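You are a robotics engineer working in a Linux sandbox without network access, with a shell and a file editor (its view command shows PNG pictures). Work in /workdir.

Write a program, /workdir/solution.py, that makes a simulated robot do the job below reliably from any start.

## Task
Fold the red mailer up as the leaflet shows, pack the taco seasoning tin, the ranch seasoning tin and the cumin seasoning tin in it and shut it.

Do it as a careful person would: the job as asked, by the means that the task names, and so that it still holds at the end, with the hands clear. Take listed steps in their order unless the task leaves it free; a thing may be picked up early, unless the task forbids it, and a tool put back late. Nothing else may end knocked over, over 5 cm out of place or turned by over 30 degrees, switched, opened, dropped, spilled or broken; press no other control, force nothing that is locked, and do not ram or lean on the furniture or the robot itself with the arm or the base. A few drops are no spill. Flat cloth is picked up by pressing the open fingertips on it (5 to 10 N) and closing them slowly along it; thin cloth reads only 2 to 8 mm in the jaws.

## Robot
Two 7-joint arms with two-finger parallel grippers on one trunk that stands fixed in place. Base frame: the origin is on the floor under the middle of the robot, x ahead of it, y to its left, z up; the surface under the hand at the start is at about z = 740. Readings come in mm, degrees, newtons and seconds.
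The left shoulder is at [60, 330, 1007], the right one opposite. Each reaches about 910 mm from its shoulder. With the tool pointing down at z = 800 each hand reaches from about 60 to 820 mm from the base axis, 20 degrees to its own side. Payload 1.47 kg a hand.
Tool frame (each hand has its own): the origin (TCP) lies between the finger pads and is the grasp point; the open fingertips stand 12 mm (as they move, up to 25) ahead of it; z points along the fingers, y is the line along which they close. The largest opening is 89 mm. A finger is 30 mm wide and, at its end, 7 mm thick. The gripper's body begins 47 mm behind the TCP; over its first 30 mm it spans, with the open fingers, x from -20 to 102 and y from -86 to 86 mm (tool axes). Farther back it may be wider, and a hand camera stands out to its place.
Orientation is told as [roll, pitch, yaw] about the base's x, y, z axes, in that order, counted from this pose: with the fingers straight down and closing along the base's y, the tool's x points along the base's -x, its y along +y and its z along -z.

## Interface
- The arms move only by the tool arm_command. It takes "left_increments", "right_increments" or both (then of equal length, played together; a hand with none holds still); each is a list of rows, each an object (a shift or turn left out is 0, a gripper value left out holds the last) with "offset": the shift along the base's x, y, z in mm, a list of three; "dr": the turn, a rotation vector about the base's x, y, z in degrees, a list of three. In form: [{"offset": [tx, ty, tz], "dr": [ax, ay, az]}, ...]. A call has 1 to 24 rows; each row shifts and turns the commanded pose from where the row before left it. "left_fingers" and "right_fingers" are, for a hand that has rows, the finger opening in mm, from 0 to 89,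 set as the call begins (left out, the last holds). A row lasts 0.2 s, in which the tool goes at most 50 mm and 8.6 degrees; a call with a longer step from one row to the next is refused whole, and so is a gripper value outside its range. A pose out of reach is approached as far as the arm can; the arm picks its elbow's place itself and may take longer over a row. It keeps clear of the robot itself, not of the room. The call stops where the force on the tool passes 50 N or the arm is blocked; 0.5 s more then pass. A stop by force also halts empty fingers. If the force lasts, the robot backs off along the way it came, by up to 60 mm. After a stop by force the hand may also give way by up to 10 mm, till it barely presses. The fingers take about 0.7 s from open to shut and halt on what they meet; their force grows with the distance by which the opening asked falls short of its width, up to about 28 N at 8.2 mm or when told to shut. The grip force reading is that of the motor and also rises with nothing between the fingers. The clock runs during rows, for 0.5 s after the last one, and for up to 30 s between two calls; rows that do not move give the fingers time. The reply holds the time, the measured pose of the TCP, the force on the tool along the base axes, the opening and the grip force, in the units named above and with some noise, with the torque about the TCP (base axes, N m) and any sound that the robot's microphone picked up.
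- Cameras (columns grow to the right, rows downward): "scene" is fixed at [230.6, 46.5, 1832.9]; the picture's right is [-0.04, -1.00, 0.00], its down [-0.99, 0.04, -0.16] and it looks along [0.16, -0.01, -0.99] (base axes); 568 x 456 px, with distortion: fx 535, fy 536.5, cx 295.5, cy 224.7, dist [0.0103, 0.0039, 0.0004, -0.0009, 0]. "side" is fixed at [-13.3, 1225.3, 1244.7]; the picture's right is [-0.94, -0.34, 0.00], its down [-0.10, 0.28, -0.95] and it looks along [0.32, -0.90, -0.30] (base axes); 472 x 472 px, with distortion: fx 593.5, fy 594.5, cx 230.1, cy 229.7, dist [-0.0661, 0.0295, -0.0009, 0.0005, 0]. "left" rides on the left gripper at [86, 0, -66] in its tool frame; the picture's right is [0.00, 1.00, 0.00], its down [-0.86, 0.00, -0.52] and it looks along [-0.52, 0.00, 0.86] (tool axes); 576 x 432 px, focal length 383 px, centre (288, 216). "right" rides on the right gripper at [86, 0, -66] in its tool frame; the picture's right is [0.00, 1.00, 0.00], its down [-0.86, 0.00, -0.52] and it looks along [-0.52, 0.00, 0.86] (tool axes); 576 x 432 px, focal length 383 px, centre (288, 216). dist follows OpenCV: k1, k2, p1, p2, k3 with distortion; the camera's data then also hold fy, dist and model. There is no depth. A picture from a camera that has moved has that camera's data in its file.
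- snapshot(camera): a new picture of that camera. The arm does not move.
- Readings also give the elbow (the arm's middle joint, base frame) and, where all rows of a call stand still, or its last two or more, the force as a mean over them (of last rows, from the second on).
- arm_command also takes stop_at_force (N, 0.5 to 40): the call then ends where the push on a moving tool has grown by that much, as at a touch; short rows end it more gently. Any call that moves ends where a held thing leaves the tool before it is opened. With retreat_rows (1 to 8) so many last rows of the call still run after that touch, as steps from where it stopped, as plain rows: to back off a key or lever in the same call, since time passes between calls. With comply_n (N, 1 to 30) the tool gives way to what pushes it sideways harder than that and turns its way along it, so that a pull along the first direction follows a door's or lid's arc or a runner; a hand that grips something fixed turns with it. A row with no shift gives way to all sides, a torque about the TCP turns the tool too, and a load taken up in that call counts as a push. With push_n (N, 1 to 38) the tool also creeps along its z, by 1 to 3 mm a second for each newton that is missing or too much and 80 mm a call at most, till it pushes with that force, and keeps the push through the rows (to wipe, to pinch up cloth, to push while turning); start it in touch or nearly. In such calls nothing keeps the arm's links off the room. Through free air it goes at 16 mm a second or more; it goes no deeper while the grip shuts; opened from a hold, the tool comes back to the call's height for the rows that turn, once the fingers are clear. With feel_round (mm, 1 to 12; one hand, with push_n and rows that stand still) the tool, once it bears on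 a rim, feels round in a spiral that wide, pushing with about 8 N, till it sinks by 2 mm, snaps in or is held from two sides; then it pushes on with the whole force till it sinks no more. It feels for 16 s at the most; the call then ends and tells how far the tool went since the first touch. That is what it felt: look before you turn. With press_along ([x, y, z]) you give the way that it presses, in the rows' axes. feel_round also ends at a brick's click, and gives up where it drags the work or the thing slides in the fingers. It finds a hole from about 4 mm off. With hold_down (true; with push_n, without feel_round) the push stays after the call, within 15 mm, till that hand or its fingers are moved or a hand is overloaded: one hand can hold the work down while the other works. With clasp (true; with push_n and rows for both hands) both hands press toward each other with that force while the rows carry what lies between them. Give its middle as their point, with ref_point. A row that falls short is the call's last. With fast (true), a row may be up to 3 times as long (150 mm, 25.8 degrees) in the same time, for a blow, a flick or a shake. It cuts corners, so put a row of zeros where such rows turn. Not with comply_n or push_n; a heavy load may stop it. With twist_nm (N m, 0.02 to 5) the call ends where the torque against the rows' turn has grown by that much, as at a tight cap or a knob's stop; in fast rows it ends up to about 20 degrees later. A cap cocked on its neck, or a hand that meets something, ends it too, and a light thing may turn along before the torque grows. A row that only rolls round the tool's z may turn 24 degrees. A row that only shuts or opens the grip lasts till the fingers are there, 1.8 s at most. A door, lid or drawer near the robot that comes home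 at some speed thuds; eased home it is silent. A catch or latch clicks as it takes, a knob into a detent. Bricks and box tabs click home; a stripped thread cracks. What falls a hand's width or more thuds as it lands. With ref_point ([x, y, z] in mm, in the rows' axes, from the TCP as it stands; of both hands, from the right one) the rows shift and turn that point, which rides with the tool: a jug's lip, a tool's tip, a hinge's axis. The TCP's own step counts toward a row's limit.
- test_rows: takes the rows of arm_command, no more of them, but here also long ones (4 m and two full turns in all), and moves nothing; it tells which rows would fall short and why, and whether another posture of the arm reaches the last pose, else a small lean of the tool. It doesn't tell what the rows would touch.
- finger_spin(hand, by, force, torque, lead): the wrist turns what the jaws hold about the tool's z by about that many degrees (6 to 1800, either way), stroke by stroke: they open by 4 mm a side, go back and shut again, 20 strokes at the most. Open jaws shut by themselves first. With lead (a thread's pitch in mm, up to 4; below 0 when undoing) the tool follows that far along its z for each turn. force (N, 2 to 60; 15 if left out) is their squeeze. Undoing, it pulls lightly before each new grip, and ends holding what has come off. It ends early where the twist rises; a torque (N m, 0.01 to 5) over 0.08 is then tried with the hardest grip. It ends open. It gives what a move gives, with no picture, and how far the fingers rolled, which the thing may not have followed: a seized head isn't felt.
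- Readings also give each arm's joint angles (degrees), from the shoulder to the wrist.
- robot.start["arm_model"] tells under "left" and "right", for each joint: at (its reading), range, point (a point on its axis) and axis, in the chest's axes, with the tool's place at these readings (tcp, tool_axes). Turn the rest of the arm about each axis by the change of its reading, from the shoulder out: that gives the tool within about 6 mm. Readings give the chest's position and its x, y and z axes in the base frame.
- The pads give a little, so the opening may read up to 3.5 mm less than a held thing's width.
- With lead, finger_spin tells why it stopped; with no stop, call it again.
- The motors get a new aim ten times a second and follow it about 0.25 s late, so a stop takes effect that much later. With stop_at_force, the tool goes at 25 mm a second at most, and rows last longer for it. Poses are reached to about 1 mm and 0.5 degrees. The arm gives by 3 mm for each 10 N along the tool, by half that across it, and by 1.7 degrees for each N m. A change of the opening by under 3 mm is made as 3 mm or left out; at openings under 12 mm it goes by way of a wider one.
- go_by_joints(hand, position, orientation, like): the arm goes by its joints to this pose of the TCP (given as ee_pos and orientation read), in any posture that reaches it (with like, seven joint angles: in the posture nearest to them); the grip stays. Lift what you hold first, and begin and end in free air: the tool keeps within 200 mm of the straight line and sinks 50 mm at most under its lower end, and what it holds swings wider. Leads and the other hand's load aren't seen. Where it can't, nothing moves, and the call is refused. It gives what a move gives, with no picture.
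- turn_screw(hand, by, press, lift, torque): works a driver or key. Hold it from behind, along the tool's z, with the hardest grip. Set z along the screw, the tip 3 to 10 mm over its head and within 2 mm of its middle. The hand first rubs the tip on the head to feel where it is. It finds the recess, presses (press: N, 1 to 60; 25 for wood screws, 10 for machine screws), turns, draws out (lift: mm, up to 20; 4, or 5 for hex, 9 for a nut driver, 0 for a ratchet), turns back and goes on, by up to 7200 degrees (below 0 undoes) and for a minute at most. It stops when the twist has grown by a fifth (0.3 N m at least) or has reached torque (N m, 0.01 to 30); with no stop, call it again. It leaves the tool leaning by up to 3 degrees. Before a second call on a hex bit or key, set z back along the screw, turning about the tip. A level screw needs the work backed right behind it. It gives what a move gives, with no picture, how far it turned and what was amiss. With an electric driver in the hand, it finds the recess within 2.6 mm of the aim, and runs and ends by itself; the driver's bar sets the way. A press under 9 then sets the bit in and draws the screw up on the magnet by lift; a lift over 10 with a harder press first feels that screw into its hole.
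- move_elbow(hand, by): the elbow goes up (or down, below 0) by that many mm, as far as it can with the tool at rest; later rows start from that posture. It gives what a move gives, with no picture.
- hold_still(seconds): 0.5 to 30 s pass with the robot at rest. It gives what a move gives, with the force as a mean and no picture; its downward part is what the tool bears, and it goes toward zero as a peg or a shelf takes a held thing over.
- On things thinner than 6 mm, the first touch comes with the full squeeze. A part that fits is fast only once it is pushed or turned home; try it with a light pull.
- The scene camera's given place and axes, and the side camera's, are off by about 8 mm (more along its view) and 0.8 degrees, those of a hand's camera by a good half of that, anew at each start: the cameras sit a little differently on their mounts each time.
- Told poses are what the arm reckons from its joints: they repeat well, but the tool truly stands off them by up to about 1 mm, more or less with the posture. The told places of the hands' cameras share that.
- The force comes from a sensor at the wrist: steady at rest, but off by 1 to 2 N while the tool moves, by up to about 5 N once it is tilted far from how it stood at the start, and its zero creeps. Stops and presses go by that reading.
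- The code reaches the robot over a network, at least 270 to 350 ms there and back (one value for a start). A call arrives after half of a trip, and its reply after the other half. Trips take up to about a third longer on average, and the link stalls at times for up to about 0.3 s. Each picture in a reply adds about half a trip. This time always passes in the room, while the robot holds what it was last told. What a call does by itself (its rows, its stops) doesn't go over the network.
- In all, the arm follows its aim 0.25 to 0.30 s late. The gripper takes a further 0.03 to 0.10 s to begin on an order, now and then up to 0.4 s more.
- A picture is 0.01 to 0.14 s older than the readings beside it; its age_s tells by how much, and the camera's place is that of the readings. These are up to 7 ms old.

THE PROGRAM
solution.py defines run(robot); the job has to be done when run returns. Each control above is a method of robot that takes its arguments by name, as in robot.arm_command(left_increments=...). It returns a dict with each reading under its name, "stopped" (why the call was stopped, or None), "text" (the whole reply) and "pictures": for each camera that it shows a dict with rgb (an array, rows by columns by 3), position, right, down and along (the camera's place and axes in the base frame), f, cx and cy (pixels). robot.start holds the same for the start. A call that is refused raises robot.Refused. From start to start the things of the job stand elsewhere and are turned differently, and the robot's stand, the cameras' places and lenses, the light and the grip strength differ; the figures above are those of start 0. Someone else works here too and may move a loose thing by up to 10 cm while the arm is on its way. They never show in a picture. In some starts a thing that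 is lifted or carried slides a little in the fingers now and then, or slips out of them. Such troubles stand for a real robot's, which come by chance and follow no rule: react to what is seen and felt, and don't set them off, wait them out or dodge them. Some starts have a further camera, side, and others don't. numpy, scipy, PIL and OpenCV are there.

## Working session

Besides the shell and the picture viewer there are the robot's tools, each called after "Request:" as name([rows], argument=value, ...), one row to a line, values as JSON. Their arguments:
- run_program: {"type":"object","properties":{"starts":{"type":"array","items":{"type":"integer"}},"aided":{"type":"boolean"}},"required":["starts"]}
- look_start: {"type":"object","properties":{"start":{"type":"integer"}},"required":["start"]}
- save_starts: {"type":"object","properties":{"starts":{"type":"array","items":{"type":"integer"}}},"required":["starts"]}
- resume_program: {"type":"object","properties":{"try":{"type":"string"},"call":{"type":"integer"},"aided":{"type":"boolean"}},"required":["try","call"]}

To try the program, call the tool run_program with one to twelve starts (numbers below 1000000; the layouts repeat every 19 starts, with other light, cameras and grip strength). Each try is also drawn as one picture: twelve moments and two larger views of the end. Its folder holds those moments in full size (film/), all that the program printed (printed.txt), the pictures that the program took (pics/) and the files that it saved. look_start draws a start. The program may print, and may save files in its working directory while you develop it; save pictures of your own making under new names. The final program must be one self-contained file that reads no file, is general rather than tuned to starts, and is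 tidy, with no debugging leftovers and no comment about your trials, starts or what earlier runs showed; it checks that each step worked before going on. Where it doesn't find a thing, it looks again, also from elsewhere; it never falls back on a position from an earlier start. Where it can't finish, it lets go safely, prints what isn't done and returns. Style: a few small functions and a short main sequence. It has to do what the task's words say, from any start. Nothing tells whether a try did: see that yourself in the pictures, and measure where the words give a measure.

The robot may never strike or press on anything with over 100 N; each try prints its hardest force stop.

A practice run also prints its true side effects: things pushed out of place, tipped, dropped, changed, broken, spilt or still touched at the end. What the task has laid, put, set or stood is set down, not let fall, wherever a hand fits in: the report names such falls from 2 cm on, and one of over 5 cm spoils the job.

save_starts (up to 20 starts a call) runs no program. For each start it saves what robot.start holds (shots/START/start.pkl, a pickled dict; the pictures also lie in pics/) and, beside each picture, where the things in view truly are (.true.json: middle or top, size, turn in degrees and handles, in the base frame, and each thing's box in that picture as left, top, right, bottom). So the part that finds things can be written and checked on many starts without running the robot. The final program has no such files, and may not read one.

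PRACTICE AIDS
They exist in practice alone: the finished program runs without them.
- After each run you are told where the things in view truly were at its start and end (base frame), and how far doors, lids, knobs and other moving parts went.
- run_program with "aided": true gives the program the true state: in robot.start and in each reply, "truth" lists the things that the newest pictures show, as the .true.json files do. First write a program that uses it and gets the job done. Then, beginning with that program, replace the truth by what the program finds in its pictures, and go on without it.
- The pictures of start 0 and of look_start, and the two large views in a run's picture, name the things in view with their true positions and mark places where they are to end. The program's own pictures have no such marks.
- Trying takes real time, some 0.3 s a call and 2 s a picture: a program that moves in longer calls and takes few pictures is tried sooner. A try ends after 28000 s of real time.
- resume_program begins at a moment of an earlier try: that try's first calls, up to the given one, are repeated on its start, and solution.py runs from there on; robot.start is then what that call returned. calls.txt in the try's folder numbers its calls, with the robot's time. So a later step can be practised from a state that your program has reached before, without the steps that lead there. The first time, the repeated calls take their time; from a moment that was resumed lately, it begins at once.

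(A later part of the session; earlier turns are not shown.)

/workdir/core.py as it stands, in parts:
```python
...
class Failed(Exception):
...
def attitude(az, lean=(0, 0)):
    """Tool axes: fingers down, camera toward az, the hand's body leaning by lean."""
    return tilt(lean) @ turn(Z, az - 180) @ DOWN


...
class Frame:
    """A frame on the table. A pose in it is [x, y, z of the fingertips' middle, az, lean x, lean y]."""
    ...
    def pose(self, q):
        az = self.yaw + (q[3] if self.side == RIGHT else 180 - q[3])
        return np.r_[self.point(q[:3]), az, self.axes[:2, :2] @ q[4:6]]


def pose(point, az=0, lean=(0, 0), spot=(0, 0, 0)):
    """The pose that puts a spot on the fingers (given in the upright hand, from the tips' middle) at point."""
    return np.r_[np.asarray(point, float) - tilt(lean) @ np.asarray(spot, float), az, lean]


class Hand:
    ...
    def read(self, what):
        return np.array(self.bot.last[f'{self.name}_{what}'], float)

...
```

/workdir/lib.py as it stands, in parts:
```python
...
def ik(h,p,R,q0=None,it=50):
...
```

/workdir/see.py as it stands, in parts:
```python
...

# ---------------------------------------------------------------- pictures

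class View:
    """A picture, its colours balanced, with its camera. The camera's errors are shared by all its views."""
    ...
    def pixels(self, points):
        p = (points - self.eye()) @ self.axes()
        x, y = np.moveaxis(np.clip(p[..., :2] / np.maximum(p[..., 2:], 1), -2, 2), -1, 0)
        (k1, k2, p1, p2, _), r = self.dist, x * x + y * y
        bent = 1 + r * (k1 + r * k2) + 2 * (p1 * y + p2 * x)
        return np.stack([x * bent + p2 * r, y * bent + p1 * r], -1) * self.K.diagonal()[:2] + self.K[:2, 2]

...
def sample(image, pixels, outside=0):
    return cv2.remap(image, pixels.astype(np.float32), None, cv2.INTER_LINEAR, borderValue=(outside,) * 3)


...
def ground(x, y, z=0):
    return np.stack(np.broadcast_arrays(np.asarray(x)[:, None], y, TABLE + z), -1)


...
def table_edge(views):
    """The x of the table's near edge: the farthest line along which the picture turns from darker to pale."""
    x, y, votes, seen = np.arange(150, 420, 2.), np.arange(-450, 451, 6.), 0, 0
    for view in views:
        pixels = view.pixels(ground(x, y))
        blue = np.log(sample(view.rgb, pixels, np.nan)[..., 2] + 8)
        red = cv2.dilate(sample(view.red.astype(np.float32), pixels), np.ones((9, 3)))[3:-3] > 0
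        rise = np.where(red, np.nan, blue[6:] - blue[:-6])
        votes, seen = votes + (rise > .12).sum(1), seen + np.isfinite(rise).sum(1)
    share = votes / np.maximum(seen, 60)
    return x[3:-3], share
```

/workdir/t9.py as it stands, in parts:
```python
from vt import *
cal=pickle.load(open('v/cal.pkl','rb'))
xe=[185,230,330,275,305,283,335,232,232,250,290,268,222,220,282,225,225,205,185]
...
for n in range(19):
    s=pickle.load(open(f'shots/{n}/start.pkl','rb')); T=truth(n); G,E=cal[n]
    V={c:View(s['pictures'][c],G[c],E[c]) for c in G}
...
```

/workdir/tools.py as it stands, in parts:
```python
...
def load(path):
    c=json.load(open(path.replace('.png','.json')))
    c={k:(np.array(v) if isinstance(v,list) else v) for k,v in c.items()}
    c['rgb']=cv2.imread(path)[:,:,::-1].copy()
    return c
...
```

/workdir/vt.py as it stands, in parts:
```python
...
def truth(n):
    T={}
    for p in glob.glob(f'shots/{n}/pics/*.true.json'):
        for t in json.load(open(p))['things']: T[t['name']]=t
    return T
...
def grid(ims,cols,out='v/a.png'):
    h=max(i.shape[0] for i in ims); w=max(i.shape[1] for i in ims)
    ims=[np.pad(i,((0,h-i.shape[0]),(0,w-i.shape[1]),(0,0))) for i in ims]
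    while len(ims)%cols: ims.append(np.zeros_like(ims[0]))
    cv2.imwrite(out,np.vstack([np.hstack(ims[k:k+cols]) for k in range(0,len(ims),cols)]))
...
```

View /workdir/v/a.png

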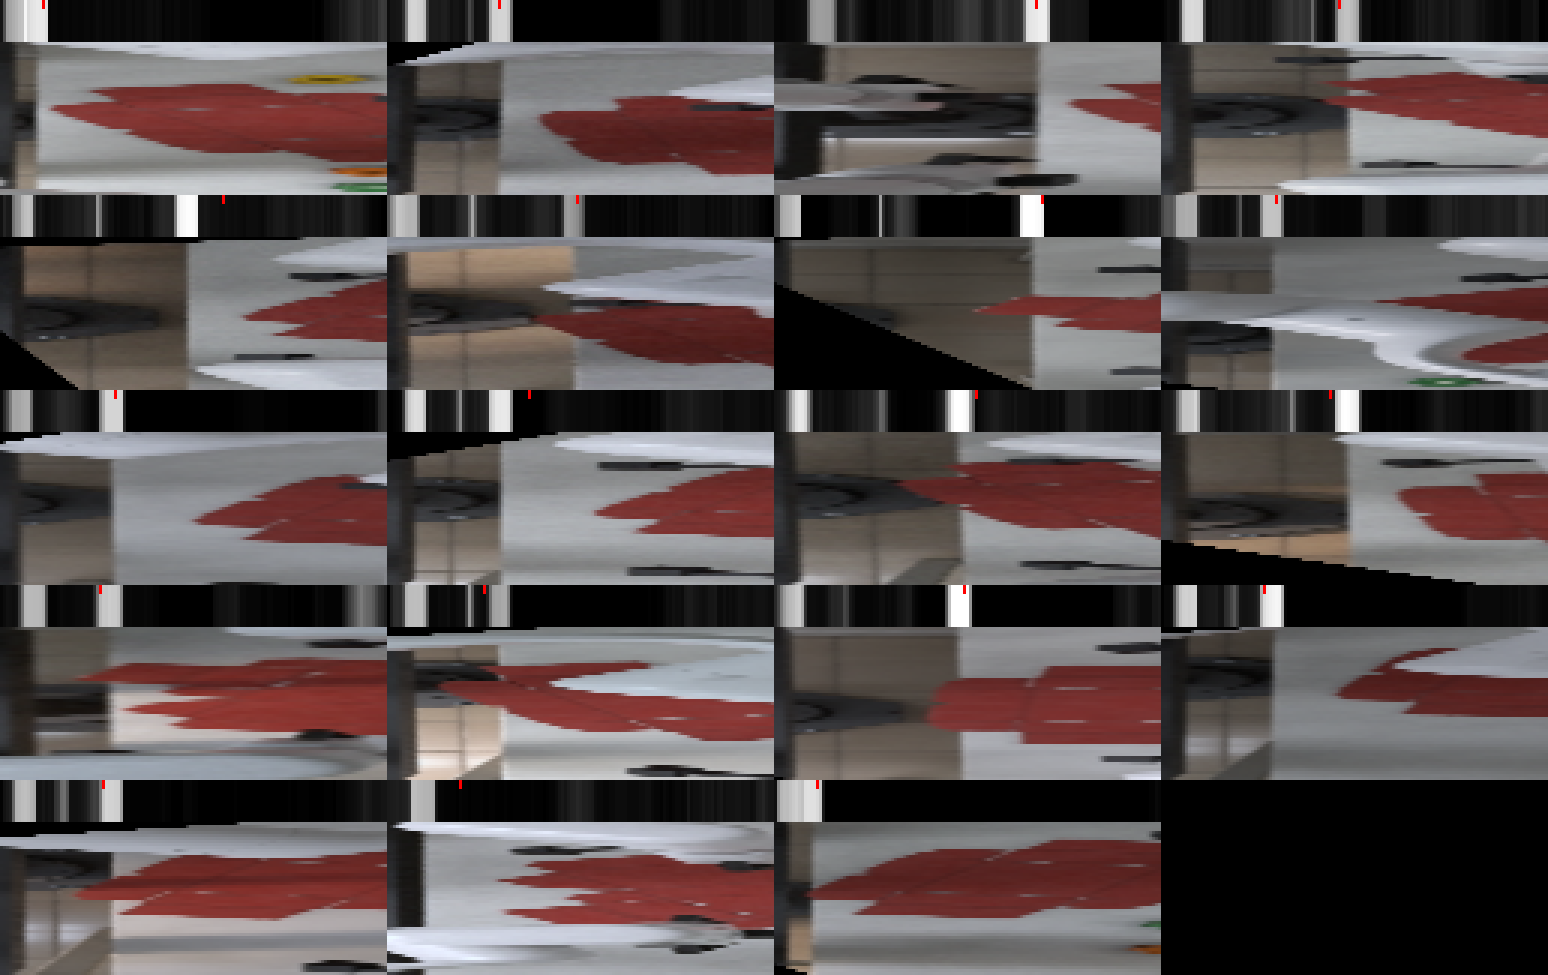

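```bash
cd /workdir && python3 - <<'E'
s=open('see.py').read()
s=s.replace("""    share = votes / np.maximum(seen, 60)
    return x[3:-3], share
""","""    share = np.convolve(votes / np.maximum(seen, 60) > .4, np.ones(4), 'same')
    if share.max() < 4:
        raise Failed("the table's edge was not found")
    return x[3:-3][share == 4].max() - 3
""")
open('see.py','w').write(s)
E
cat > t10.py <<'E'
from vt import *
cal=pickle.load(open('v/cal.pkl','rb'))
im=[]
for n in range(19):
    s=pickle.load(open(f'shots/{n}/start.pkl','rb')); T=truth(n); G,E=cal[n]
    V={c:View(s['pictures'][c],G[c],E[c]) for c in G}; v=V['scene']
    e=table_edge([v]); print(n,e,table_edge(V.values()),end='; ')
    x=np.arange(e+680,e-60,-2.5); y=np.arange(520,-520,-2.5)
    o=np.ascontiguousarray(sample(v.rgb,v.pixels(ground(x,y)))[:,:,::-1].clip(0,255).astype(np.uint8))
    for d in(0,450,500,550): cv2.line(o,(0,int((680-d)/2.5)),(999,int((680-d)/2.5)),(255,255,0),1)
    cv2.putText(o,f'{n} {e:.0f}',(4,20),0,.6,(0,255,255),2); im.append(o)
grid(im,5)
E
python3 t10.py
```

```text
0 181.0 181.0; 1 233.0 233.0; 2 333.0 333.0; 3 281.0 281.0; 4 281.0 281.0; 5 279.0 279.0; 6 329.0 329.0; 7 231.0 231.0; 8 231.0 231.0; 9 233.0 233.0; 10 281.0 281.0; 11 281.0 281.0; 12 395.0 231.0; 13 231.0 231.0; 14 281.0 281.0; 15 231.0 231.0; 16 231.0 231.0; 17 181.0 181.0; 18 181.0 181.0; 
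```

View /workdir/v/a.png

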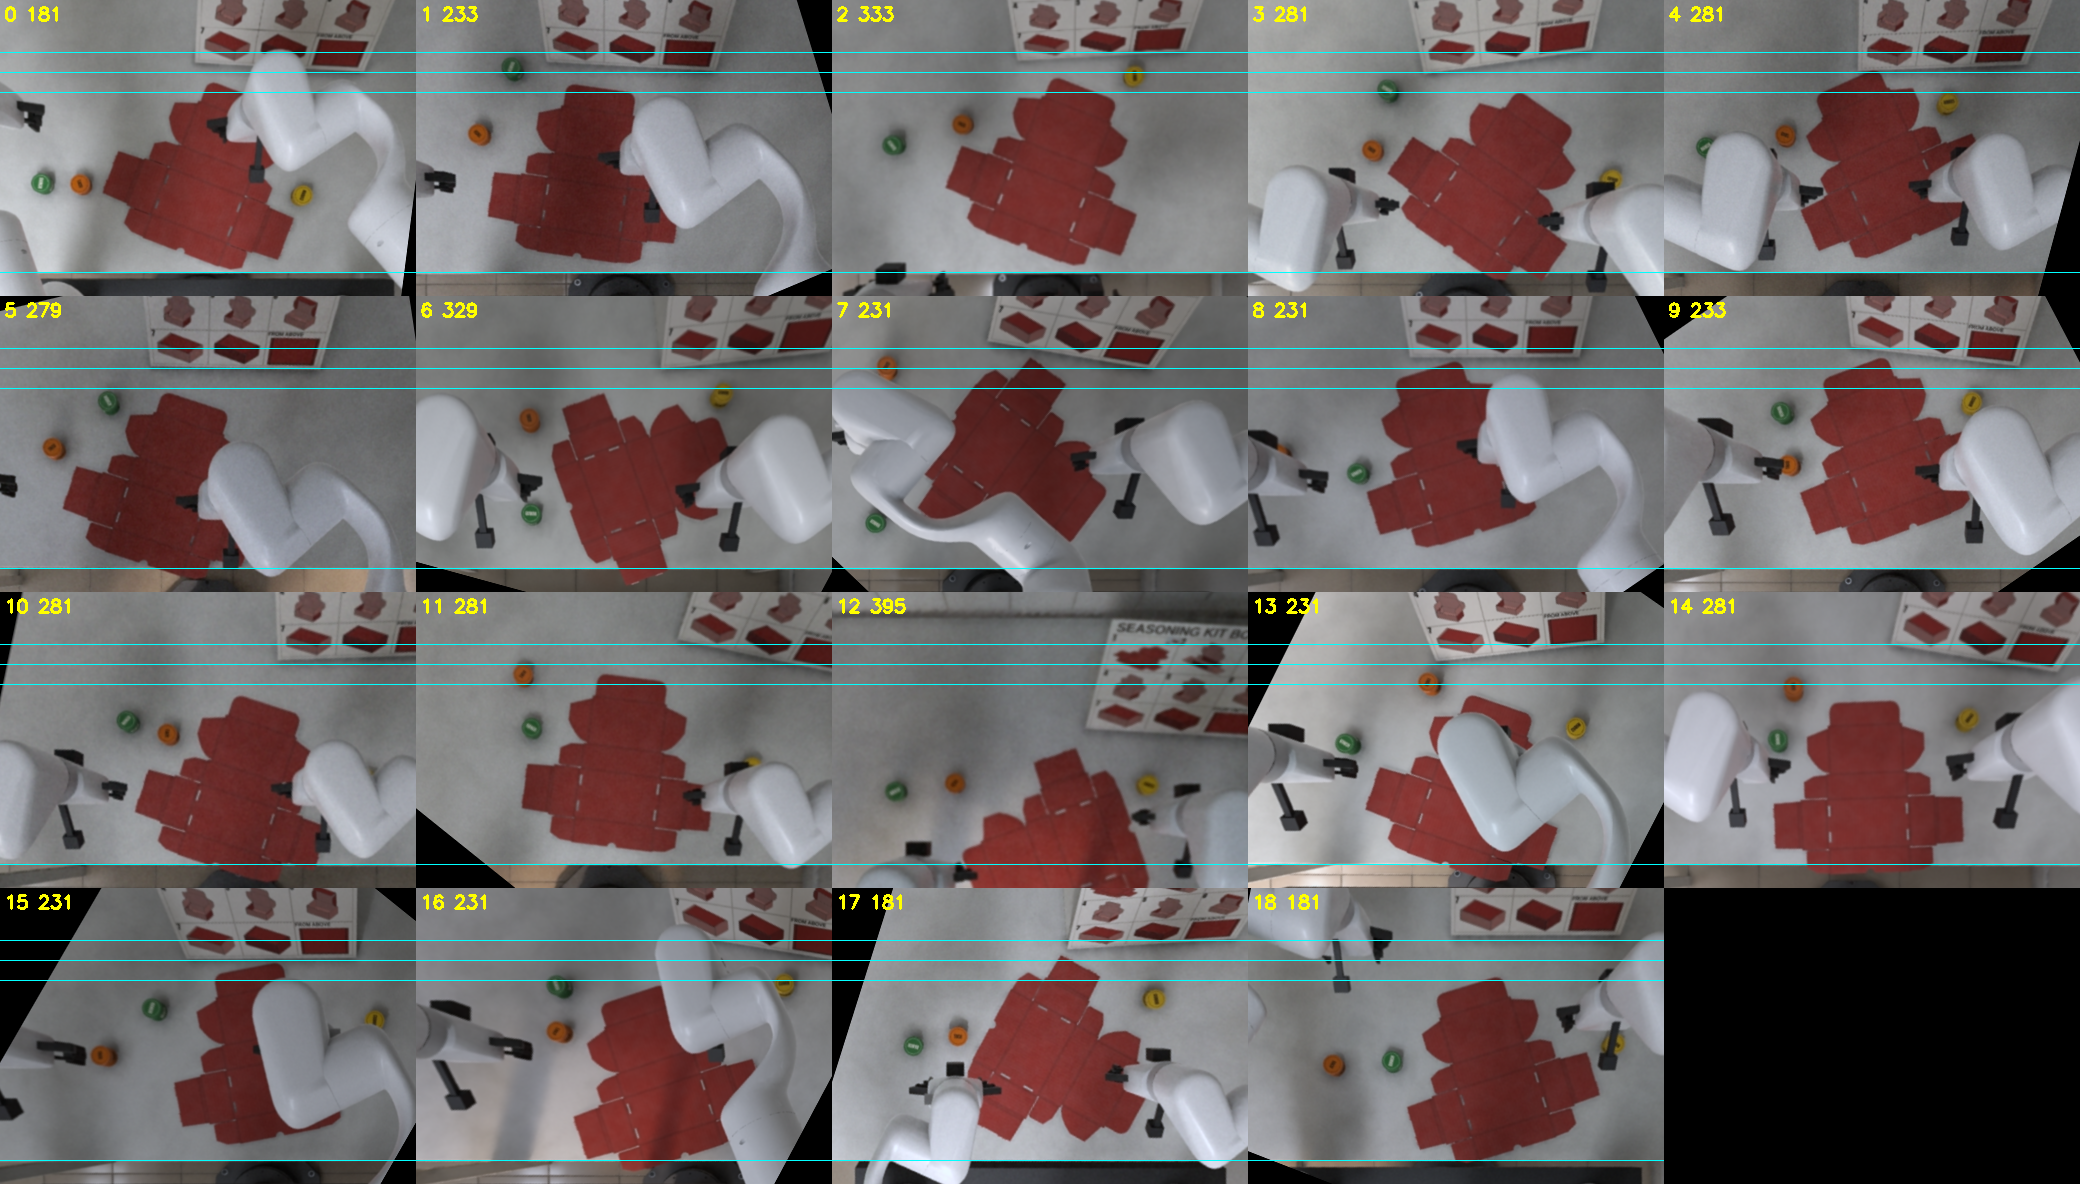

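```bash
cd /workdir && for d in runs/026* runs/027* runs/025* runs/024*; do echo == $d; head -12 $d/printed.txt | cut -c1-200; done; echo; cat runs/027_start2/printed.txt | sed -n 12,60p | cut -c1-200;  grep -h "pulled\|gripped" runs/0[23]*/printed.txt | cut -c1-170 | head -20; python3 - <<'E'
import lib,numpy as np
exec(open('core.py').read())
for side,h in((1,'right'),(-1,'left')):
    for az in(225,0):
        q=Frame(380,0,-90,side).pose(pose((330,0,260),az)); R=attitude(q[3]); print(h,az,lib.ik(h,q[:3]+Z*12,R)[0].round())
E
```

```text
== runs/026_start0
4 14s press L(-127.5,1.8,2.8)F(0.4,-1.4,7.9) R(127.7,49.1,3.1)F(1.1,-1.9,6.9)
[350.   2. 740.] -93.0
11 33s press L(0.2,98.4,3.0)F(0.2,-1.1,23.4)
14 38s push R(26.2,-139.0,0.3)F(1.1,-5.8,1.3) L(0.2,98.4,3.1)F(1.1,2.3,21.9)
15 39s push R(26.3,-138.8,0.3)F(-0.6,-9.9,1.7) L(0.2,98.4,3.1)F(1.1,2.5,21.9)
16 42s lift10 R(27.0,-136.0,29.4)F(2.1,-10.3,0.1) L(0.1,98.9,3.1)F(1.0,3.2,21.6) B=8 F=3 box[1 1 9]/0/t8
17 45s lift45 R(26.3,-79.4,117.9)F(1.9,-6.5,3.3) L(-0.1,100.2,3.1)F(0.4,5.5,20.7) B=32 F=36 Lo=2 Ro=2 box[ 0 11 33]/0/t32
18 49s lift76 R(25.6,11.8,160.1)F(0.1,-2.4,0.8) L(-0.2,100.1,3.0)F(0.2,4.8,21.2) B=70 F=25 Lo=2 Ro=2 box[ 0 43 58]/0/t70
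19 52s peeled True R(25.4,-142.9,103.8)F(-0.2,-0.3,-0.1) L(0.0,98.7,3.3)F(-0.3,3.3,22.0) B=27 F=16 Lo=2 Ro=2 box[ 1  7 28]/0/t27
23 63s press L(11.0,29.6,2.6)F(-2.9,-2.8,22.2) B=26 F=32
23 63s down R(26.2,-120.4,15.4)F(0.4,-2.5,-0.2) L(11.0,29.6,2.6)F(-2.9,-2.8,22.2) B=26 F=32
   TEXT stopped in row 5 (left hand): the force on the tool passed its limit at 50 N (the readings are from after the stop); the commanded pose is now the measured one
== runs/026_start11
4 14s press L(-129.8,16.9,2.7)F(0.1,-0.7,4.8) R(129.7,33.4,3.0)F(1.1,0.1,5.3)
[437.   2. 740.] -92.0
11 33s press L(0.3,98.3,3.1)F(-2.3,-3.3,24.3)
14 38s push R(26.8,-139.5,0.1)F(-0.5,-6.6,3.7) L(0.4,98.4,3.2)F(-1.2,1.3,22.1)
15 39s push R(27.2,-139.2,0.2)F(-1.0,-9.5,2.4) L(0.4,98.7,3.2)F(-0.8,1.6,22.0)
16 42s lift10 R(27.8,-136.1,29.3)F(0.4,-8.7,0.1) L(0.4,99.1,3.2)F(-0.4,2.3,21.6) B=8 F=3 box[0 1 9]/0/t8
17 45s lift45 R(26.2,-79.5,117.9)F(-0.4,-5.1,2.3) L(0.3,100.1,3.3)F(0.6,4.3,20.5) B=32 F=36 Lo=2 Ro=2 box[ 0 11 33]/0/t32
18 49s lift76 R(27.0,12.4,160.1)F(0.6,-1.0,-0.5) L(0.3,100.0,3.3)F(0.5,4.0,20.6) B=72 F=21 Lo=2 Ro=2 box[-1 44 59]/0/t72
19 52s peeled True R(26.7,-142.5,103.6)F(0.1,0.5,0.1) L(0.3,98.8,3.0)F(-0.4,1.7,22.0) B=28 F=14 Lo=2 Ro=2 box[ 0  8 29]/0/t28
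24 64s press L(11.0,28.7,2.4)F(-1.1,-1.0,23.4) B=27 F=32 rq[-46, -21, 106, 152, -52, 12, -64]
24 64s down R(26.6,-120.4,15.9)F(0.6,-1.6,-0.2) L(11.0,28.7,2.4)F(-1.1,-1.0,23.4) B=27 F=32 rq[-46, -21, 106, 152, -52, 12, -64]
25 67s front112 R(65.8,-57.9,45.2)F(-1.7,-3.2,0.8) L(11.1,29.0,2.4)F(-0.8,-0.4,23.0) B=27 F=107 rq[-47, -14, 91, 153, -62, 11, -72]
== runs/026_start2
4 14s press L(-127.2,1.3,3.0)F(-0.5,0.0,3.3) R(127.6,49.5,3.6)F(1.5,-0.9,7.1)
[471.   8. 740.] -102.0
8 23s press L(-129.5,11.7,3.1)F(-1.1,-0.6,5.3) R(129.7,38.4,3.4)F(1.9,-2.1,6.7)
[459.   5. 740.] -96.0
12 31s press L(-129.6,18.2,3.1)F(-0.9,-2.2,5.8) R(129.6,31.4,3.5)F(0.8,-2.5,8.7)
[451.   2. 740.] -93.0
19 50s press L(0.4,98.4,3.2)F(-1.3,-3.3,22.4)
22 55s push R(25.8,-138.2,-2.5)F(0.2,-4.7,0.6) L(0.5,98.5,3.3)F(-0.6,-0.1,20.9)
23 56s push R(25.8,-138.2,-2.5)F(1.1,-8.1,2.8) L(0.5,98.5,3.3)F(-0.5,0.1,20.7)
24 58s push R(26.0,-137.8,-2.5)F(0.5,-8.9,0.6) L(0.5,98.7,3.3)F(-0.3,0.4,20.5)
25 61s lift10 R(26.4,-135.0,27.4)F(0.6,-8.9,0.0) L(0.3,99.2,3.3)F(0.4,1.9,19.4) B=8 F=3 box[0 2 9]/0/t8
26 64s lift45 R(25.3,-77.2,115.0)F(0.5,-2.1,-0.1) L(0.2,99.8,3.5)F(0.4,2.7,19.8) B=43 F=7 Lo=2 Ro=2 box[ 0 18 43]/0/t43
== runs/027_start11
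4 14s press L(-129.8,16.9,2.7)F(0.1,-0.7,4.8) R(129.7,33.4,3.0)F(1.1,0.1,5.3)
12 34s press L(-0.5,98.2,3.2)F(-1.0,-1.8,26.4)
15 39s push L(-0.5,98.3,3.3)F(0.9,2.0,24.2) R(27.1,-138.7,0.3)F(-0.5,-6.3,3.6)
16 40s push L(-0.5,98.3,3.3)F(0.9,2.1,23.9) R(27.1,-138.6,0.4)F(-0.0,-11.0,3.8)
18 49s lifted R(27.1,-1.4,160.5)F(-0.4,-1.5,0.4) L(-0.5,98.9,3.2)F(0.6,3.3,23.2) B=72 F=5 Lo=2 Ro=2 box[-1 44 59]/0/t72
19 52s creased R(26.0,-154.5,103.4)F(0.1,0.3,0.1) L(-0.4,97.8,3.3)F(-0.6,1.2,24.7) B=28 F=1 Lo=2 Ro=2 box[ 0  7 29]/0/t28
25 66s press L(13.5,13.0,2.6)F(-0.1,-0.0,19.6) B=27 F=31 rq[-47, -21, 107, 152, -51, 12, -65]
25 66s down R(26.2,-120.5,14.9)F(0.1,-1.9,0.0) L(13.5,13.0,2.6)F(-0.1,-0.0,19.6) B=27 F=31 rq[-47, -21, 107, 152, -51, 12, -65]
26 70s front R(68.8,-45.8,42.0)F(-0.6,-2.7,0.6) L(13.6,13.2,2.6)F(0.3,0.5,19.1) B=27 F=120 box[1 2 0]/0/t0 rq[-53, -16, 96, 152, -60, 8, -73]
29 84s front set R(259.1,200.2,110.2)F(0.2,0.0,0.1) B=27 F=62 box[1 2 0]/0/t0
32 92s press L(-212.5,0.5,2.0)F(-0.3,-3.1,21.5) B=27 F=62 box[1 2 1]/0/t0
35 103s back max R(70.6,23.8,39.7)F(1.9,3.4,5.0) L(-213.3,-1.3,2.2)F(-1.3,-3.6,21.6) B=137 Lbe=-2 Lid=1 Rbe=-2
== runs/027_start2
4 14s press L(-128.0,0.8,3.1)F(-0.7,0.6,2.7) R(127.5,48.7,3.6)F(1.9,-1.3,7.4)
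8 23s press L(-129.4,9.4,3.1)F(-1.0,-0.9,5.4) R(128.8,41.4,3.7)F(0.0,-0.5,5.3)
12 31s press L(-129.5,19.1,3.1)F(-1.5,-1.1,5.5) R(129.4,32.3,3.5)F(0.2,-1.1,7.4)
20 51s press L(0.4,97.9,3.4)F(-0.7,-0.1,23.8)
23 56s push L(0.4,97.9,3.5)F(0.3,3.1,22.2) R(25.6,-138.2,-2.3)F(-1.2,-4.3,0.9)
24 58s push L(0.4,97.9,3.5)F(0.3,3.1,22.0) R(25.6,-138.2,-2.2)F(-0.7,-7.5,2.4)
25 59s push L(0.4,97.9,3.5)F(0.2,3.2,22.0) R(25.6,-138.2,-2.2)F(-0.5,-9.2,3.0)
27 68s lifted R(26.0,-1.2,157.3)F(0.5,-0.6,-0.5) L(0.3,98.6,3.5)F(0.3,3.7,21.9) B=72 F=5 Lo=2 Ro=2 box[ 0 43 59]/0/t72
28 71s creased R(25.6,-154.6,103.6)F(-0.0,0.4,-0.5) L(0.3,97.6,3.3)F(-0.3,1.7,23.0) B=28 F=1 Lo=2 Ro=2 box[ 1  7 29]/0/t28
34 85s press L(13.8,11.7,2.6)F(-1.7,-1.3,21.3) B=27 F=31 box[2 1 0]/1/t0
34 85s down R(26.3,-120.9,15.9)F(0.5,-1.7,-0.6) L(13.8,11.7,2.6)F(-1.7,-1.3,21.3) B=27 F=31 box[2 1 0]/1/t0
35 89s front R(67.8,-46.2,42.2)F(-0.8,-2.9,0.1) L(14.0,12.3,2.6)F(-1.0,-0.3,20.7) B=27 F=119 box[2 1 0]/1/t0
== runs/027_start4
5 16s press L(-127.5,52.7,3.1)F(-0.1,-1.0,5.6) R(127.7,-2.3,2.6)F(-0.3,-1.3,7.2)
9 25s press L(-128.9,35.2,3.1)F(-1.1,-1.0,6.6) R(129.8,14.8,2.7)F(0.8,-1.9,6.1)
13 33s press L(-130.3,31.2,3.1)F(-0.7,-1.1,4.3) R(130.0,19.9,2.8)F(-0.4,-0.4,5.7)
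21 53s press L(0.4,98.2,3.4)F(-2.5,-2.2,27.5)
24 59s push L(-0.5,98.2,3.5)F(-0.6,1.5,25.8) R(25.8,-139.9,-0.1)F(1.0,-7.8,4.8)
25 60s push L(-0.5,98.2,3.5)F(-0.5,1.6,25.5) R(25.8,-139.8,0.0)F(-0.5,-10.7,3.5)
27 69s lifted R(26.2,-3.0,161.5)F(0.0,-1.5,1.2) L(-0.6,99.5,4.2)F(0.3,3.9,26.3) B=71 F=6 Lbe=-2 Lo=2 Ro=2 box[ 1 43 60]/0/t71
28 72s creased R(26.0,-154.8,102.9)F(0.1,0.1,0.9) L(-0.5,98.4,3.5)F(0.3,2.9,25.5) B=27 F=1 Lo=3 Ro=2 box[ 0  7 28]/0/t27
34 86s press L(14.7,12.5,3.1)F(-0.5,-0.2,21.2) B=27 F=32 rq[-32, -30, 100, 161, -16, 2, -94]
34 86s down R(26.4,-120.8,15.5)F(0.1,-2.3,0.5) L(14.7,12.5,3.1)F(-0.5,-0.2,21.2) B=27 F=32 rq[-32, -30, 100, 161, -16, 2, -94]
35 90s front R(68.1,-46.2,42.4)F(-0.6,-3.0,1.0) L(14.7,12.7,3.1)F(-0.3,0.0,21.0) B=27 F=121 rq[-43, -25, 91, 160, -24, -3, -105]
38 105s front set R(261.1,199.3,110.0)F(0.3,-0.0,1.0) B=27 F=64
== runs/025_start0
   TEXT stopped in row 4 (left hand): the held thing left the tool; the commanded pose is now the measured one
4 74s up R(26.0,-119.7,16.3)F(-0.1,-0.6,-0.4) L(14.4,26.9,20.9)F(0.0,0.0,0.1) B=15 F=1 Lo=1 box[-2  0 17]/0/t15
5 76s down R(26.3,-120.0,15.9)F(0.5,-2.0,-0.4) L(16.8,30.2,11.0)F(-1.3,-0.4,9.2) B=15 F=7 Lo=1 Ro=2 box[-1  1 13]/0/t11
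6 78s down2 R(26.1,-120.3,15.9)F(0.5,-2.9,-0.3) L(16.9,28.6,2.8)F(-2.6,-3.8,25.3) B=15 F=33
7 80s front60 R(26.6,-103.6,39.5)F(0.3,-3.8,-4.0) L(17.1,29.1,2.7)F(-2.3,-3.1,24.5) B=15 F=58
8 82s front100 R(24.9,-68.1,42.5)F(-0.0,-4.1,0.3) L(17.6,29.4,2.6)F(-1.9,-2.8,24.4) B=15 F=98
12 97s behind R(114.9,256.9,13.4)F(-0.1,-0.2,-0.4) B=15 F=48
13 99s back40 R(115.2,210.4,94.9)F(-0.2,0.0,-0.5) L(17.7,28.6,2.6)F(-1.4,-2.2,23.8) B=15 F=48
14 101s back66 R(115.4,147.5,147.7)F(-0.1,0.0,0.0) L(17.7,28.7,2.6)F(-1.5,-2.1,23.6) B=15 F=48
15 103s back free R(115.0,239.1,42.7)F(0.0,0.0,-0.3) L(17.7,28.7,2.6)F(-1.3,-2.2,23.5) B=14 F=48
   TEXT stopped in row 4 (left hand): the held thing left the tool; the commanded pose is now the measured one
19 112s press L(-213.3,1.2,1.8)F(-3.2,-5.9,34.8) B=15
== runs/024_start0
1 68s ramp R(44.9,-120.7,17.3)F(-0.2,-0.6,-0.2) L(1.1,85.0,2.2)F(-1.4,0.3,24.1) B=15 F=1 Lo=3 Ro=3 box[ 0  3 17]/0/t15
   TEXT stopped in row 5 (left hand): the held thing left the tool; the commanded pose is now the measured one
3 71s up R(45.1,-120.3,17.4)F(-0.3,-0.4,-0.2) L(1.5,84.8,61.4)F(0.0,0.1,0.0) B=15 F=1 box[-2  0 17]/0/t15
5 75s down R(45.2,-120.6,17.0)F(0.7,-2.0,-1.9) L(-25.0,1.4,8.4)F(-0.6,1.0,3.4) B=15 F=8 box[-1 12  6]/5/t5
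6 78s down2 R(45.0,-120.5,17.5)F(-0.1,-0.6,-0.2) L(-25.1,0.1,1.9)F(-4.4,-2.4,26.5) B=15 box[-1 12  0]/6/t0
7 79s front60 R(45.1,-103.5,40.9)F(-0.2,-0.7,-0.3) L(-25.1,0.1,1.9)F(-4.4,-2.3,26.3) B=15 box[-1 12  0]/6/t0
8 81s front108 R(44.8,-61.4,41.0)F(-0.2,-0.6,-0.2) L(-25.1,0.1,1.9)F(-4.3,-2.7,26.4) B=15 box[-1 12  0]/6/t0
12 96s behind R(114.7,257.3,13.7)F(-0.0,-0.3,-0.3) B=15
13 98s back40 R(115.8,210.1,94.6)F(0.2,-0.1,-0.4) L(-25.1,-9.3,1.8)F(-4.1,-2.1,26.0) B=15
14 100s back70 R(115.7,136.0,152.1)F(0.1,-0.1,-0.3) L(-25.0,-9.3,1.8)F(-4.0,-2.1,25.9) B=15
15 102s back85 R(115.7,90.8,162.2)F(0.1,-0.1,-0.1) L(-25.0,-9.3,1.8)F(-4.1,-1.8,25.7) B=15
   TEXT stopped in row 4 (left hand): the held thing left the tool; the commanded pose is now the measured one

35 89s front R(67.8,-46.2,42.2)F(-0.8,-2.9,0.1) L(14.0,12.3,2.6)F(-1.0,-0.3,20.7) B=27 F=119 box[2 1 0]/1/t0
38 104s front set R(261.3,199.9,110.3)F(-0.9,0.4,0.2) B=27 F=62 box[2 1 0]/1/t0
41 111s press L(-213.8,-0.2,2.5)F(-2.7,-3.5,21.4) B=27 F=61 box[2 1 1]/1/t0
44 122s back max R(70.5,22.5,40.3)F(0.8,3.7,5.2) L(-215.7,2.6,2.4)F(-2.4,-3.7,21.5) B=138 Lbe=-3 Lid=1 Rbe=-3
45 153s back max R(70.6,20.9,39.2)F(0.7,2.3,4.2) L(-215.6,2.6,2.4)F(-2.4,-3.6,21.4) B=139 Lbe=-7 Lid=1 Rbe=-7
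46 184s back max R(70.6,20.8,39.1)F(0.6,2.2,4.3) L(-215.5,2.8,2.4)F(-2.4,-3.3,21.2) B=139 Lbe=-7 Lid=1 Rbe=-7
48 191s back set R(230.1,129.4,190.3)F(-0.5,0.6,0.4) B=70 F=61 T=1
50 196s gripped 2.7 L(-215.4,2.7,2.3)F(-1.1,-2.9,20.5) R(70.1,-60.8,26.3)F(0.4,1.8,-0.1) F=90 B~70
   TEXT stopped in row 4 (left hand): the held thing left the tool; the commanded pose is now the measured one
54 205s ear L(-137.9,41.5,21.2)F(-2.2,3.4,0.8) F=91 Lbe=37 B~97 box[-1 -3  1]/1/t0
55 207s ear L(-102.0,10.5,16.3)F(-2.8,0.5,0.1) B=87 F=90 Lbe=103 Lw=113 Lt=1 box[2 2 1]/-1/t0
56 208s ear L(-67.3,19.2,14.3)F(-1.0,-0.2,-0.1) B=69 F=90 Lbe=137 Lw=62 Lt=1
58 215s ear set L(-150.4,-0.4,30.1)F(-0.4,0.3,-0.3) F=90 Lbe=65 Lw=62 Lt=1 B~69
60 219s ear L(-136.8,-39.6,16.4)F(-1.2,-0.5,0.8) F=90 Lbe=65 Lfe=52 Lt=1 B~70 box[2 1 1]/-1/t0
61 221s ear L(-100.0,-23.9,14.8)F(-1.8,0.2,-0.1) B=62 F=90 Lbe=65 Lfe=119 Lw=62 Lt=1
62 223s ear L(-67.5,-37.6,12.3)F(-1.0,0.6,0.0) B=62 F=90 Lbe=65 Lfe=161 Lt=1
64 229s ear set L(-149.9,0.1,31.1)F(-0.4,0.4,0.0) F=90 Lbe=65 Lfe=92 Lw=62 Lt=1 B~71
69 242s push L(-248.0,-7.7,0.2)F(-5.0,0.7,3.0) R(70.8,-61.1,26.1)F(2.4,-0.1,0.7) F=90 Lbe=65 Lfe=92 B~70
70 243s push L(-244.7,-7.6,0.2)F(-10.1,1.6,1.7) R(73.7,-61.0,25.8)F(7.5,-1.1,1.5) F=90 Lbe=65 Lfe=92 B~70 box[4 0 1]/0/t0
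lead [-10.53939528   0.177883     0.69154487]
71 246s peeled L(-225.7,-7.9,44.9)F(-2.6,0.3,-0.1) R(70.4,-60.8,26.3)F(2.3,0.9,0.5) F=90 Lbe=65 Lfe=92 Li=13 Lo=13 Lt=16 B~70
72 248s rising L(-152.6,-7.8,88.0)F(-1.8,0.0,0.3) R(69.9,-61.0,26.3)F(1.0,0.6,0.4) F=90 Lbe=75 Lfe=92 Li=8 Lw=62 Lo=63 Lt=12 B~72
73 253s up L(-82.4,-8.1,88.8)F(-1.8,1.1,3.3) R(70.1,-61.9,25.6)F(2.1,-1.1,-0.3) B=63 F=90 Lbe=96 Lfe=92 Li=15 Lw=62 Lo=90 Lt=36
75 255s roll 52.5 L(-80.7,-8.1,65.7)F(-0.1,0.7,4.0) R(69.6,-61.0,25.6)F(0.2,0.8,-0.1) B=63 F=90 Lbe=95 Lfe=94 Li=61 Lw=62 Lo=90 Lt=34
76 257s roll 56.1 L(-80.1,-7.1,50.6)F(6.9,-5.2,18.6) R(68.3,-60.8,25.8)F(-3.6,2.4,-0.2) B=63 F=90 Lbe=90 Lfe=92 Li=97 Lw=62 Lo=90 Lt=12
   TEXT stopped in row 4 (left hand): the held thing left the tool; the commanded pose is now the measured one
Traceback (most recent call last):
  File "solution.py", line 466, in run
    fold_side(bot, LEFT)
    ~~~~~~~~~^^^^^^^^^^^
  File "solution.py", line 437, in fold_side
    hand.go(*[middle(*p) for p in way], opening=opening, mm=8, rest=2 * (opening == 0))
    ~~~~~~~^^^^^^^^^^^^^^^^^^^^^^^^^^^^^^^^^^^^^^^^^^^^^^^^^^^^^^^^^^^^^^^^^^^^^^^^^^^^
  File "solution.py", line 140, in go
    self.bot.move({self: poses}, **options)
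    ~~~~~~~~~~~~~^^^^^^^^^^^^^^^^^^^^^^^^^^
  File "solution.py", line 173, in move
    raise Stopped(why)
<run_path>.Stopped: stopped in row 4 (left hand): the held thing left the tool; the commanded pose is now the measured one
40 126s gripped 3.1 L(-213.2,-1.3,2.1)F(-0.7,-3.5,21.0) R(69.9,-61.7,25.5)F(-0.6,-0.8,-0.3) B=78 F=90
50 196s gripped 2.7 L(-215.4,2.7,2.3)F(-1.1,-2.9,20.5) R(70.1,-60.8,26.3)F(0.4,1.8,-0.1) F=90 B~70
49 170s gripped 2.7 L(-213.3,-0.7,2.5)F(-0.4,-2.8,20.7) R(69.5,-61.0,25.4)F(0.6,-1.2,0.0) F=90 B~70
14 163s pulled 3.1 L(-97.7,5.5,29.0)F(-1.6,-5.8,19.6) R(69.7,-61.1,25.7)F(-1.1,2.8,-0.2) B=75 F=90 Lbe=91 Lfe=91
15 165s pulled 3.1 L(-97.1,5.6,23.1)F(-2.3,-4.8,26.3) R(69.7,-61.7,25.6)F(-1.6,3.2,-0.4) B=81 F=92 Lbe=91 Lfe=91 box[1 0 1]/-1/t0
16 167s pulled 3.1 L(-97.2,4.7,14.8)F(-2.7,-4.5,26.2) R(69.7,-61.8,25.6)F(-1.4,3.0,-0.3) B=88 F=92 Lbe=91 Lfe=91 box[1 0 1]/-1/t0
17 168s pulled 3.1 L(-96.9,4.6,11.1)F(-2.1,-6.3,29.4) R(69.7,-61.8,25.6)F(-1.7,3.0,-0.4) B=92 F=92 Lbe=91 Lfe=91 box[1 0 1]/-1/t0
14 165s pulled 3.1 L(-97.8,4.7,18.7)F(-1.6,-5.6,25.9) R(69.8,-61.8,25.6)F(-1.3,3.0,-0.2) B=85 F=92 Lbe=90 Lfe=91 box[ 1 -1  1]/-1/t0
15 166s pulled 3.1 L(-97.7,4.2,14.3)F(-0.2,-6.0,25.8) R(69.7,-61.8,25.7)F(-1.4,3.1,-0.2) B=89 F=92 Lbe=90 Lfe=91 box[ 1 -1  1]/-1/t0
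16 167s pulled 3.1 L(-97.7,4.1,11.2)F(-1.1,-6.8,28.6) R(69.7,-61.8,25.7)F(-1.5,3.2,-0.5) B=92 F=92 Lbe=90 Lfe=91 box[ 1 -1  1]/-1/t0
17 168s pulled 3.1 L(-97.7,4.5,9.3)F(-2.1,-8.2,33.0) R(69.7,-61.9,25.7)F(-1.3,3.3,-0.5) B=92 F=92 Lbe=90 Lfe=91 box[ 1 -1  1]/-1/t0
18 170s pulled 3.1 L(-97.9,5.2,5.3)F(-2.0,-6.0,31.3) R(69.8,-61.8,25.7)F(-1.0,3.5,-0.6) B=92 F=92 Lbe=90 Lfe=90 box[ 1 -1  1]/-1/t0
19 171s pulled 3.1 L(-97.6,6.0,3.8)F(-2.8,-7.9,36.7) R(69.8,-61.8,25.7)F(-1.0,3.5,-0.8) B=92 F=92 Lbe=90 Lfe=90 box[ 2 -1  1]/-1/t0
14 165s pulled 3.1 L(-98.0,4.4,18.2)F(-1.6,-4.1,26.6) R(68.8,-62.1,25.7)F(-0.3,2.6,0.0) B=85 F=92 Lbe=91 Lfe=91 box[ 0 -1  1]/-1/t0
15 166s pulled 3.1 L(-98.2,3.8,13.7)F(-2.2,-5.2,25.9) R(68.8,-62.2,25.7)F(-0.2,2.7,-0.1) B=90 F=92 Lbe=91 Lfe=91 box[ 0 -1  1]/-1/t0
16 167s pulled 3.1 L(-98.0,3.8,10.8)F(-1.6,-6.7,29.4) R(68.8,-62.1,25.7)F(-0.3,3.0,-0.4) B=92 F=92 Lbe=91 Lfe=91 box[ 0 -1  1]/-1/t0
17 168s pulled 3.1 L(-98.1,4.1,9.5)F(-2.7,-7.8,33.1) R(68.8,-62.3,25.7)F(-0.1,2.8,-0.3) B=92 F=92 Lbe=91 Lfe=91 box[ 0 -1  1]/-1/t0
right 225 [   0.  -31.   -0.  138.   -0.   73. -135.]
right 0 [ -0. -31.   0. 138.   0.  73.  90.]
left 225 [   0.  -31.   -0.  138.   -0.   73. -135.]
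left 0 [ -0. -31.   0. 138.   0.  73.  90.]
```

```bash
cd /workdir && cat runs/030_start11/printed.txt | head -40 | cut -c1-190; sed -n '/^def run/,$p' runs/030_start11/solution.py | tail -32; df -h /workdir | tail -1; head -5 runs/046_start11/calls.txt; wc -l runs/046_start11/calls.txt
```

```text
   TEXT stopped in row 5 (left hand): the held thing left the tool; the commanded pose is now the measured one
4 137s ear L(-88.3,6.7,14.4)F(-0.7,0.2,0.2) R(69.9,-61.4,26.0)F(0.6,0.5,0.1) B=83 F=90 Lbe=118
5 139s ear set L(-150.7,-4.6,31.0)F(0.2,-0.3,0.0) F=90 Lbe=64 B~77
7 146s ear L(-67.5,-36.6,12.3)F(-0.3,0.9,-0.5) R(69.8,-61.7,26.1)F(0.3,-0.5,0.4) B=76 F=90 Lbe=64 Lfe=157
8 148s ear set L(-150.0,-9.8,30.0)F(-0.0,0.1,0.1) F=90 Lbe=64 Lfe=86 B~76
14 165s pulled 3.1 L(-97.8,4.7,18.7)F(-1.6,-5.6,25.9) R(69.8,-61.8,25.6)F(-1.3,3.0,-0.2) B=85 F=92 Lbe=90 Lfe=91 box[ 1 -1  1]/-1/t0
15 166s pulled 3.1 L(-97.7,4.2,14.3)F(-0.2,-6.0,25.8) R(69.7,-61.8,25.7)F(-1.4,3.1,-0.2) B=89 F=92 Lbe=90 Lfe=91 box[ 1 -1  1]/-1/t0
16 167s pulled 3.1 L(-97.7,4.1,11.2)F(-1.1,-6.8,28.6) R(69.7,-61.8,25.7)F(-1.5,3.2,-0.5) B=92 F=92 Lbe=90 Lfe=91 box[ 1 -1  1]/-1/t0
17 168s pulled 3.1 L(-97.7,4.5,9.3)F(-2.1,-8.2,33.0) R(69.7,-61.9,25.7)F(-1.3,3.3,-0.5) B=92 F=92 Lbe=90 Lfe=91 box[ 1 -1  1]/-1/t0
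18 170s pulled 3.1 L(-97.9,5.2,5.3)F(-2.0,-6.0,31.3) R(69.8,-61.8,25.7)F(-1.0,3.5,-0.6) B=92 F=92 Lbe=90 Lfe=90 box[ 1 -1  1]/-1/t0
19 171s pulled 3.1 L(-97.6,6.0,3.8)F(-2.8,-7.9,36.7) R(69.8,-61.8,25.7)F(-1.0,3.5,-0.8) B=92 F=92 Lbe=90 Lfe=90 box[ 2 -1  1]/-1/t0
20 173s settle L(-99.5,3.5,4.0)F(1.4,3.2,11.7) R(69.4,-62.2,25.6)F(-1.7,1.5,-0.5) B=92 F=92 Lbe=90 Lfe=90 box[ 0 -2  1]/0/t0
21 174s settle L(-99.7,3.4,3.9)F(0.5,0.9,14.3) R(69.4,-62.1,25.6)F(-2.1,1.3,-0.4) B=92 F=92 Lbe=90 Lfe=90 box[ 0 -2  1]/0/t0
22 176s right free L(-99.7,3.4,3.7)F(0.4,0.7,13.7) R(70.1,-61.5,116.2)F(0.2,0.2,-0.4) B=92 F=92 Lbe=90 Lfe=90 box[ 0 -2  0]/0/t0
25 186s ear L(-100.8,5.6,3.7)F(-0.7,0.9,14.0) R(66.1,23.7,12.6)F(0.1,-2.0,-1.5) B=92 F=92 Lbe=90 Lfe=89 Rbe=144 box[-1  3  1]/1/t0
26 189s ear set R(149.5,-4.8,30.7)F(-0.2,0.1,-0.4) Lbe=90 Lfe=89 Rbe=96 Rw=-1 B~87 box[0 4 1]/2/t0
28 196s ear L(-100.9,5.6,3.7)F(-0.7,0.9,14.0) R(68.0,-36.8,12.5)F(-0.0,0.3,0.0) F=92 Lbe=90 Lfe=89 Rbe=92 Rfe=169 B~89 box[0 3 0]/1/t0
29 198s ear set R(150.8,-9.8,30.0)F(-0.0,0.1,-0.6) Lbe=90 Lfe=89 Rbe=92 Rfe=93 Rw=-1 B~88 box[0 3 0]/1/t0
34 211s push L(-100.9,5.5,3.6)F(-0.6,1.4,14.1) R(249.0,-7.5,0.1)F(2.8,0.3,3.2) B=92 F=92 Lbe=89 Lfe=89 box[0 3 0]/1/t0
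35 212s push L(-101.4,5.4,3.6)F(-1.9,0.8,15.0) R(248.2,-8.2,0.2)F(7.8,-0.0,2.0) B=92 F=92 Lbe=89 Lfe=89 box[-1  2  0]/1/t0
shift [-1.08678955e+00  7.79618843e-15  0.00000000e+00]
36 215s peeled L(-108.5,5.7,3.5)F(-13.5,-0.8,19.2) R(217.0,-3.3,31.8)F(21.2,-2.6,17.1) B=92 F=92 Lbe=92 Lfe=91 Ri=42 Rt=2 box[-10   4   0]/2/t0
37 218s rising L(-103.8,5.7,3.7)F(-5.2,0.1,17.0) R(133.5,-7.7,82.9)F(-0.1,0.1,-0.5) Lbe=92 Lfe=92 Rbe=79 Rfe=92 Ri=44 Rw=-1 B~91 box[-6  1  0]/0/t0
38 222s up L(-103.4,5.7,3.7)F(-5.0,0.1,15.9) R(81.8,-7.4,86.0)F(-0.1,0.3,-0.4) B=92 Lbe=92 Lfe=92 Rbe=79 Rfe=92 Rw=-1 box[-5  0  0]/0/t0
39 224s roll 52.1 L(-103.3,5.7,3.6)F(-4.8,0.2,16.4) R(94.4,-8.0,81.9)F(-0.4,0.4,-0.5) B=92 Lbe=92 Lfe=92 Rbe=79 Rfe=92 Rw=-1 box[-5  0  0]/-1/t0
40 226s roll 75.9 L(-103.2,5.8,3.4)F(-4.4,0.3,15.9) R(93.7,-7.8,55.9)F(-0.3,0.1,-0.4) Lbe=92 Lfe=92 Rbe=79 Rfe=92 Ri=43 Rw=-1 B~92 box[-5  0  0]/-1/t0
41 228s roll 52.1 L(-103.0,5.7,3.4)F(-4.2,1.3,15.6) R(88.4,-8.0,37.9)F(-0.2,-0.0,-0.2) Lbe=92 Lfe=92 Rbe=79 Rfe=92 Ri=43 Rw=-1 B~92 box[-5  0  0]/-1/t0
42 230s roll 39.9 L(-102.9,5.7,3.4)F(-4.4,0.1,16.6) R(94.7,-7.8,24.7)F(-0.5,0.2,-0.2) Lbe=92 Lfe=92 Rbe=79 Rfe=92 Ri=43 Rw=-1 B~93 box[-5  0  0]/-1/t0
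43 231s roll 25.9 L(-102.8,5.7,3.4)F(-3.8,1.0,15.2) R(98.6,-6.9,24.2)F(-0.2,0.3,-0.1) Lbe=92 Lfe=92 Rbe=79 Rfe=92 Ri=43 Rw=-1 B~93 box[-5  0  0]/-1/t0
44 234s roll 3.1 L(-101.6,5.4,3.7)F(-2.5,0.2,15.9) R(97.0,-7.4,24.4)F(-3.3,0.5,-0.1) Lbe=92 Lfe=92 Rbe=90 Rfe=89 Ri=43 Rw=-1 B~92 box[-4  0  0]/-1/t0
47 240s ear L(-43.2,24.9,13.0)F(-0.5,-0.6,0.4) R(102.9,-5.4,24.4)F(0.2,0.1,2.6) B=92 F=92 Lbe=151 Lfe=86 Rbe=91 Rfe=91 Ri=43 Rw=-1 box[4 1 1]/0/t0
48 242s ear set L(-100.2,-0.5,90.2)F(-0.2,0.1,0.2) F=92 Lbe=83 Lfe=68 Rbe=91 Rfe=91 Ri=43 Rw=-1 B~92 box[3 0 1]/0/t0
52 251s push L(-248.4,-8.2,-0.4)F(-2.8,0.2,2.7) R(100.2,-5.6,24.3)F(0.5,0.7,1.3) B=92 F=92 Rbe=90 Rfe=90 Ri=43 Rw=-1 box[ 0 -2  1]/1/t0
53 253s push L(-246.5,-8.6,-0.2)F(-4.7,0.4,0.7) R(101.4,-5.7,24.3)F(3.9,-1.2,3.5) B=92 F=92 Rbe=91 Rfe=91 Ri=43 Rw=-1 box[ 2 -2  1]/1/t0
54 254s push L(-245.8,-8.2,-0.2)F(-6.9,0.1,2.8) R(101.8,-5.8,24.3)F(4.2,-0.3,5.1) B=92 F=92 Rbe=91 Rfe=91 Ri=43 Rw=-1 box[ 3 -2  1]/1/t0
55 255s push L(-245.1,-8.4,-0.1)F(-6.6,0.7,1.3) R(102.4,-5.7,24.5)F(4.8,0.5,2.0) B=92 F=92 Rbe=92 Rfe=92 Ri=43 Rw=-1 box[ 4 -2  1]/1/t0
56 256s push L(-244.6,-8.4,-0.1)F(-7.3,1.0,0.8) R(102.7,-5.6,24.4)F(5.6,0.2,5.0) B=92 F=92 Rbe=92 Rfe=92 Ri=43 Rw=-1 box[ 4 -2  0]/1/t0
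shift [2.18648767e+00 2.50164318e-14 0.00000000e+00]
57 259s peeled L(-215.9,-2.0,31.5)F(-19.2,-1.4,14.5) R(107.5,-5.6,24.3)F(14.5,-1.0,6.6) B=92 F=92 Li=39 Lt=5 Rbe=93 Rfe=93 Ri=43 Rw=-1 box[10  1  0]/0/t0
58 262s rising L(-132.3,-7.4,82.0)F(0.0,-0.3,-0.3) R(99.8,-5.6,24.4)F(0.3,0.3,3.2) Lbe=83 Lfe=68 Li=45 Rbe=91 Rfe=91 Ri=43 Rw=-1 B~92
    grip_front(bot)
    let_up(bot, [left], 50)
    true_box(bot)
    fold_ears(bot, LEFT, 3 * (x != 481))
    fold_side(bot, LEFT)
    let_go(bot, RIGHT)
    log(bot, 'end', left, right)
    snap(bot); snap(bot, 'right')

def run(robot):
    bot = Bot(robot)
    left, right = bot.hands[LEFT], bot.hands[RIGHT]
    true_box(bot)
    let_up(bot, [left], 50)
    true_box(bot)
    fold_ears(bot, LEFT, False)
    pinch_ears(bot, LEFT)
    let_go(bot, RIGHT)
    log(bot, 'right free', left, right)
    true_box(bot)
    right.free(bot.box.pose(pose((215, -50, 115), 0, (10, 0))))
    fold_ears(bot, RIGHT)
    fold_side(bot, RIGHT)
    if right.read('width') < 16:
        true_box(bot)
        finish_ear(bot, LEFT)
        true_box(bot)
        fold_side(bot, LEFT)
        let_go(bot, LEFT)
    let_go(bot, RIGHT)
    log(bot, 'end', left, right)
    snap(bot); snap(bot, 'right')
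/dev/vda        252G  1.9G   80G   3% /
1 5.5 s arm_command
2 9.0 s arm_command
3 12.4 s arm_command
4 14.0 s arm_command
5 15.7 s arm_command
241 runs/046_start11/calls.txt
```

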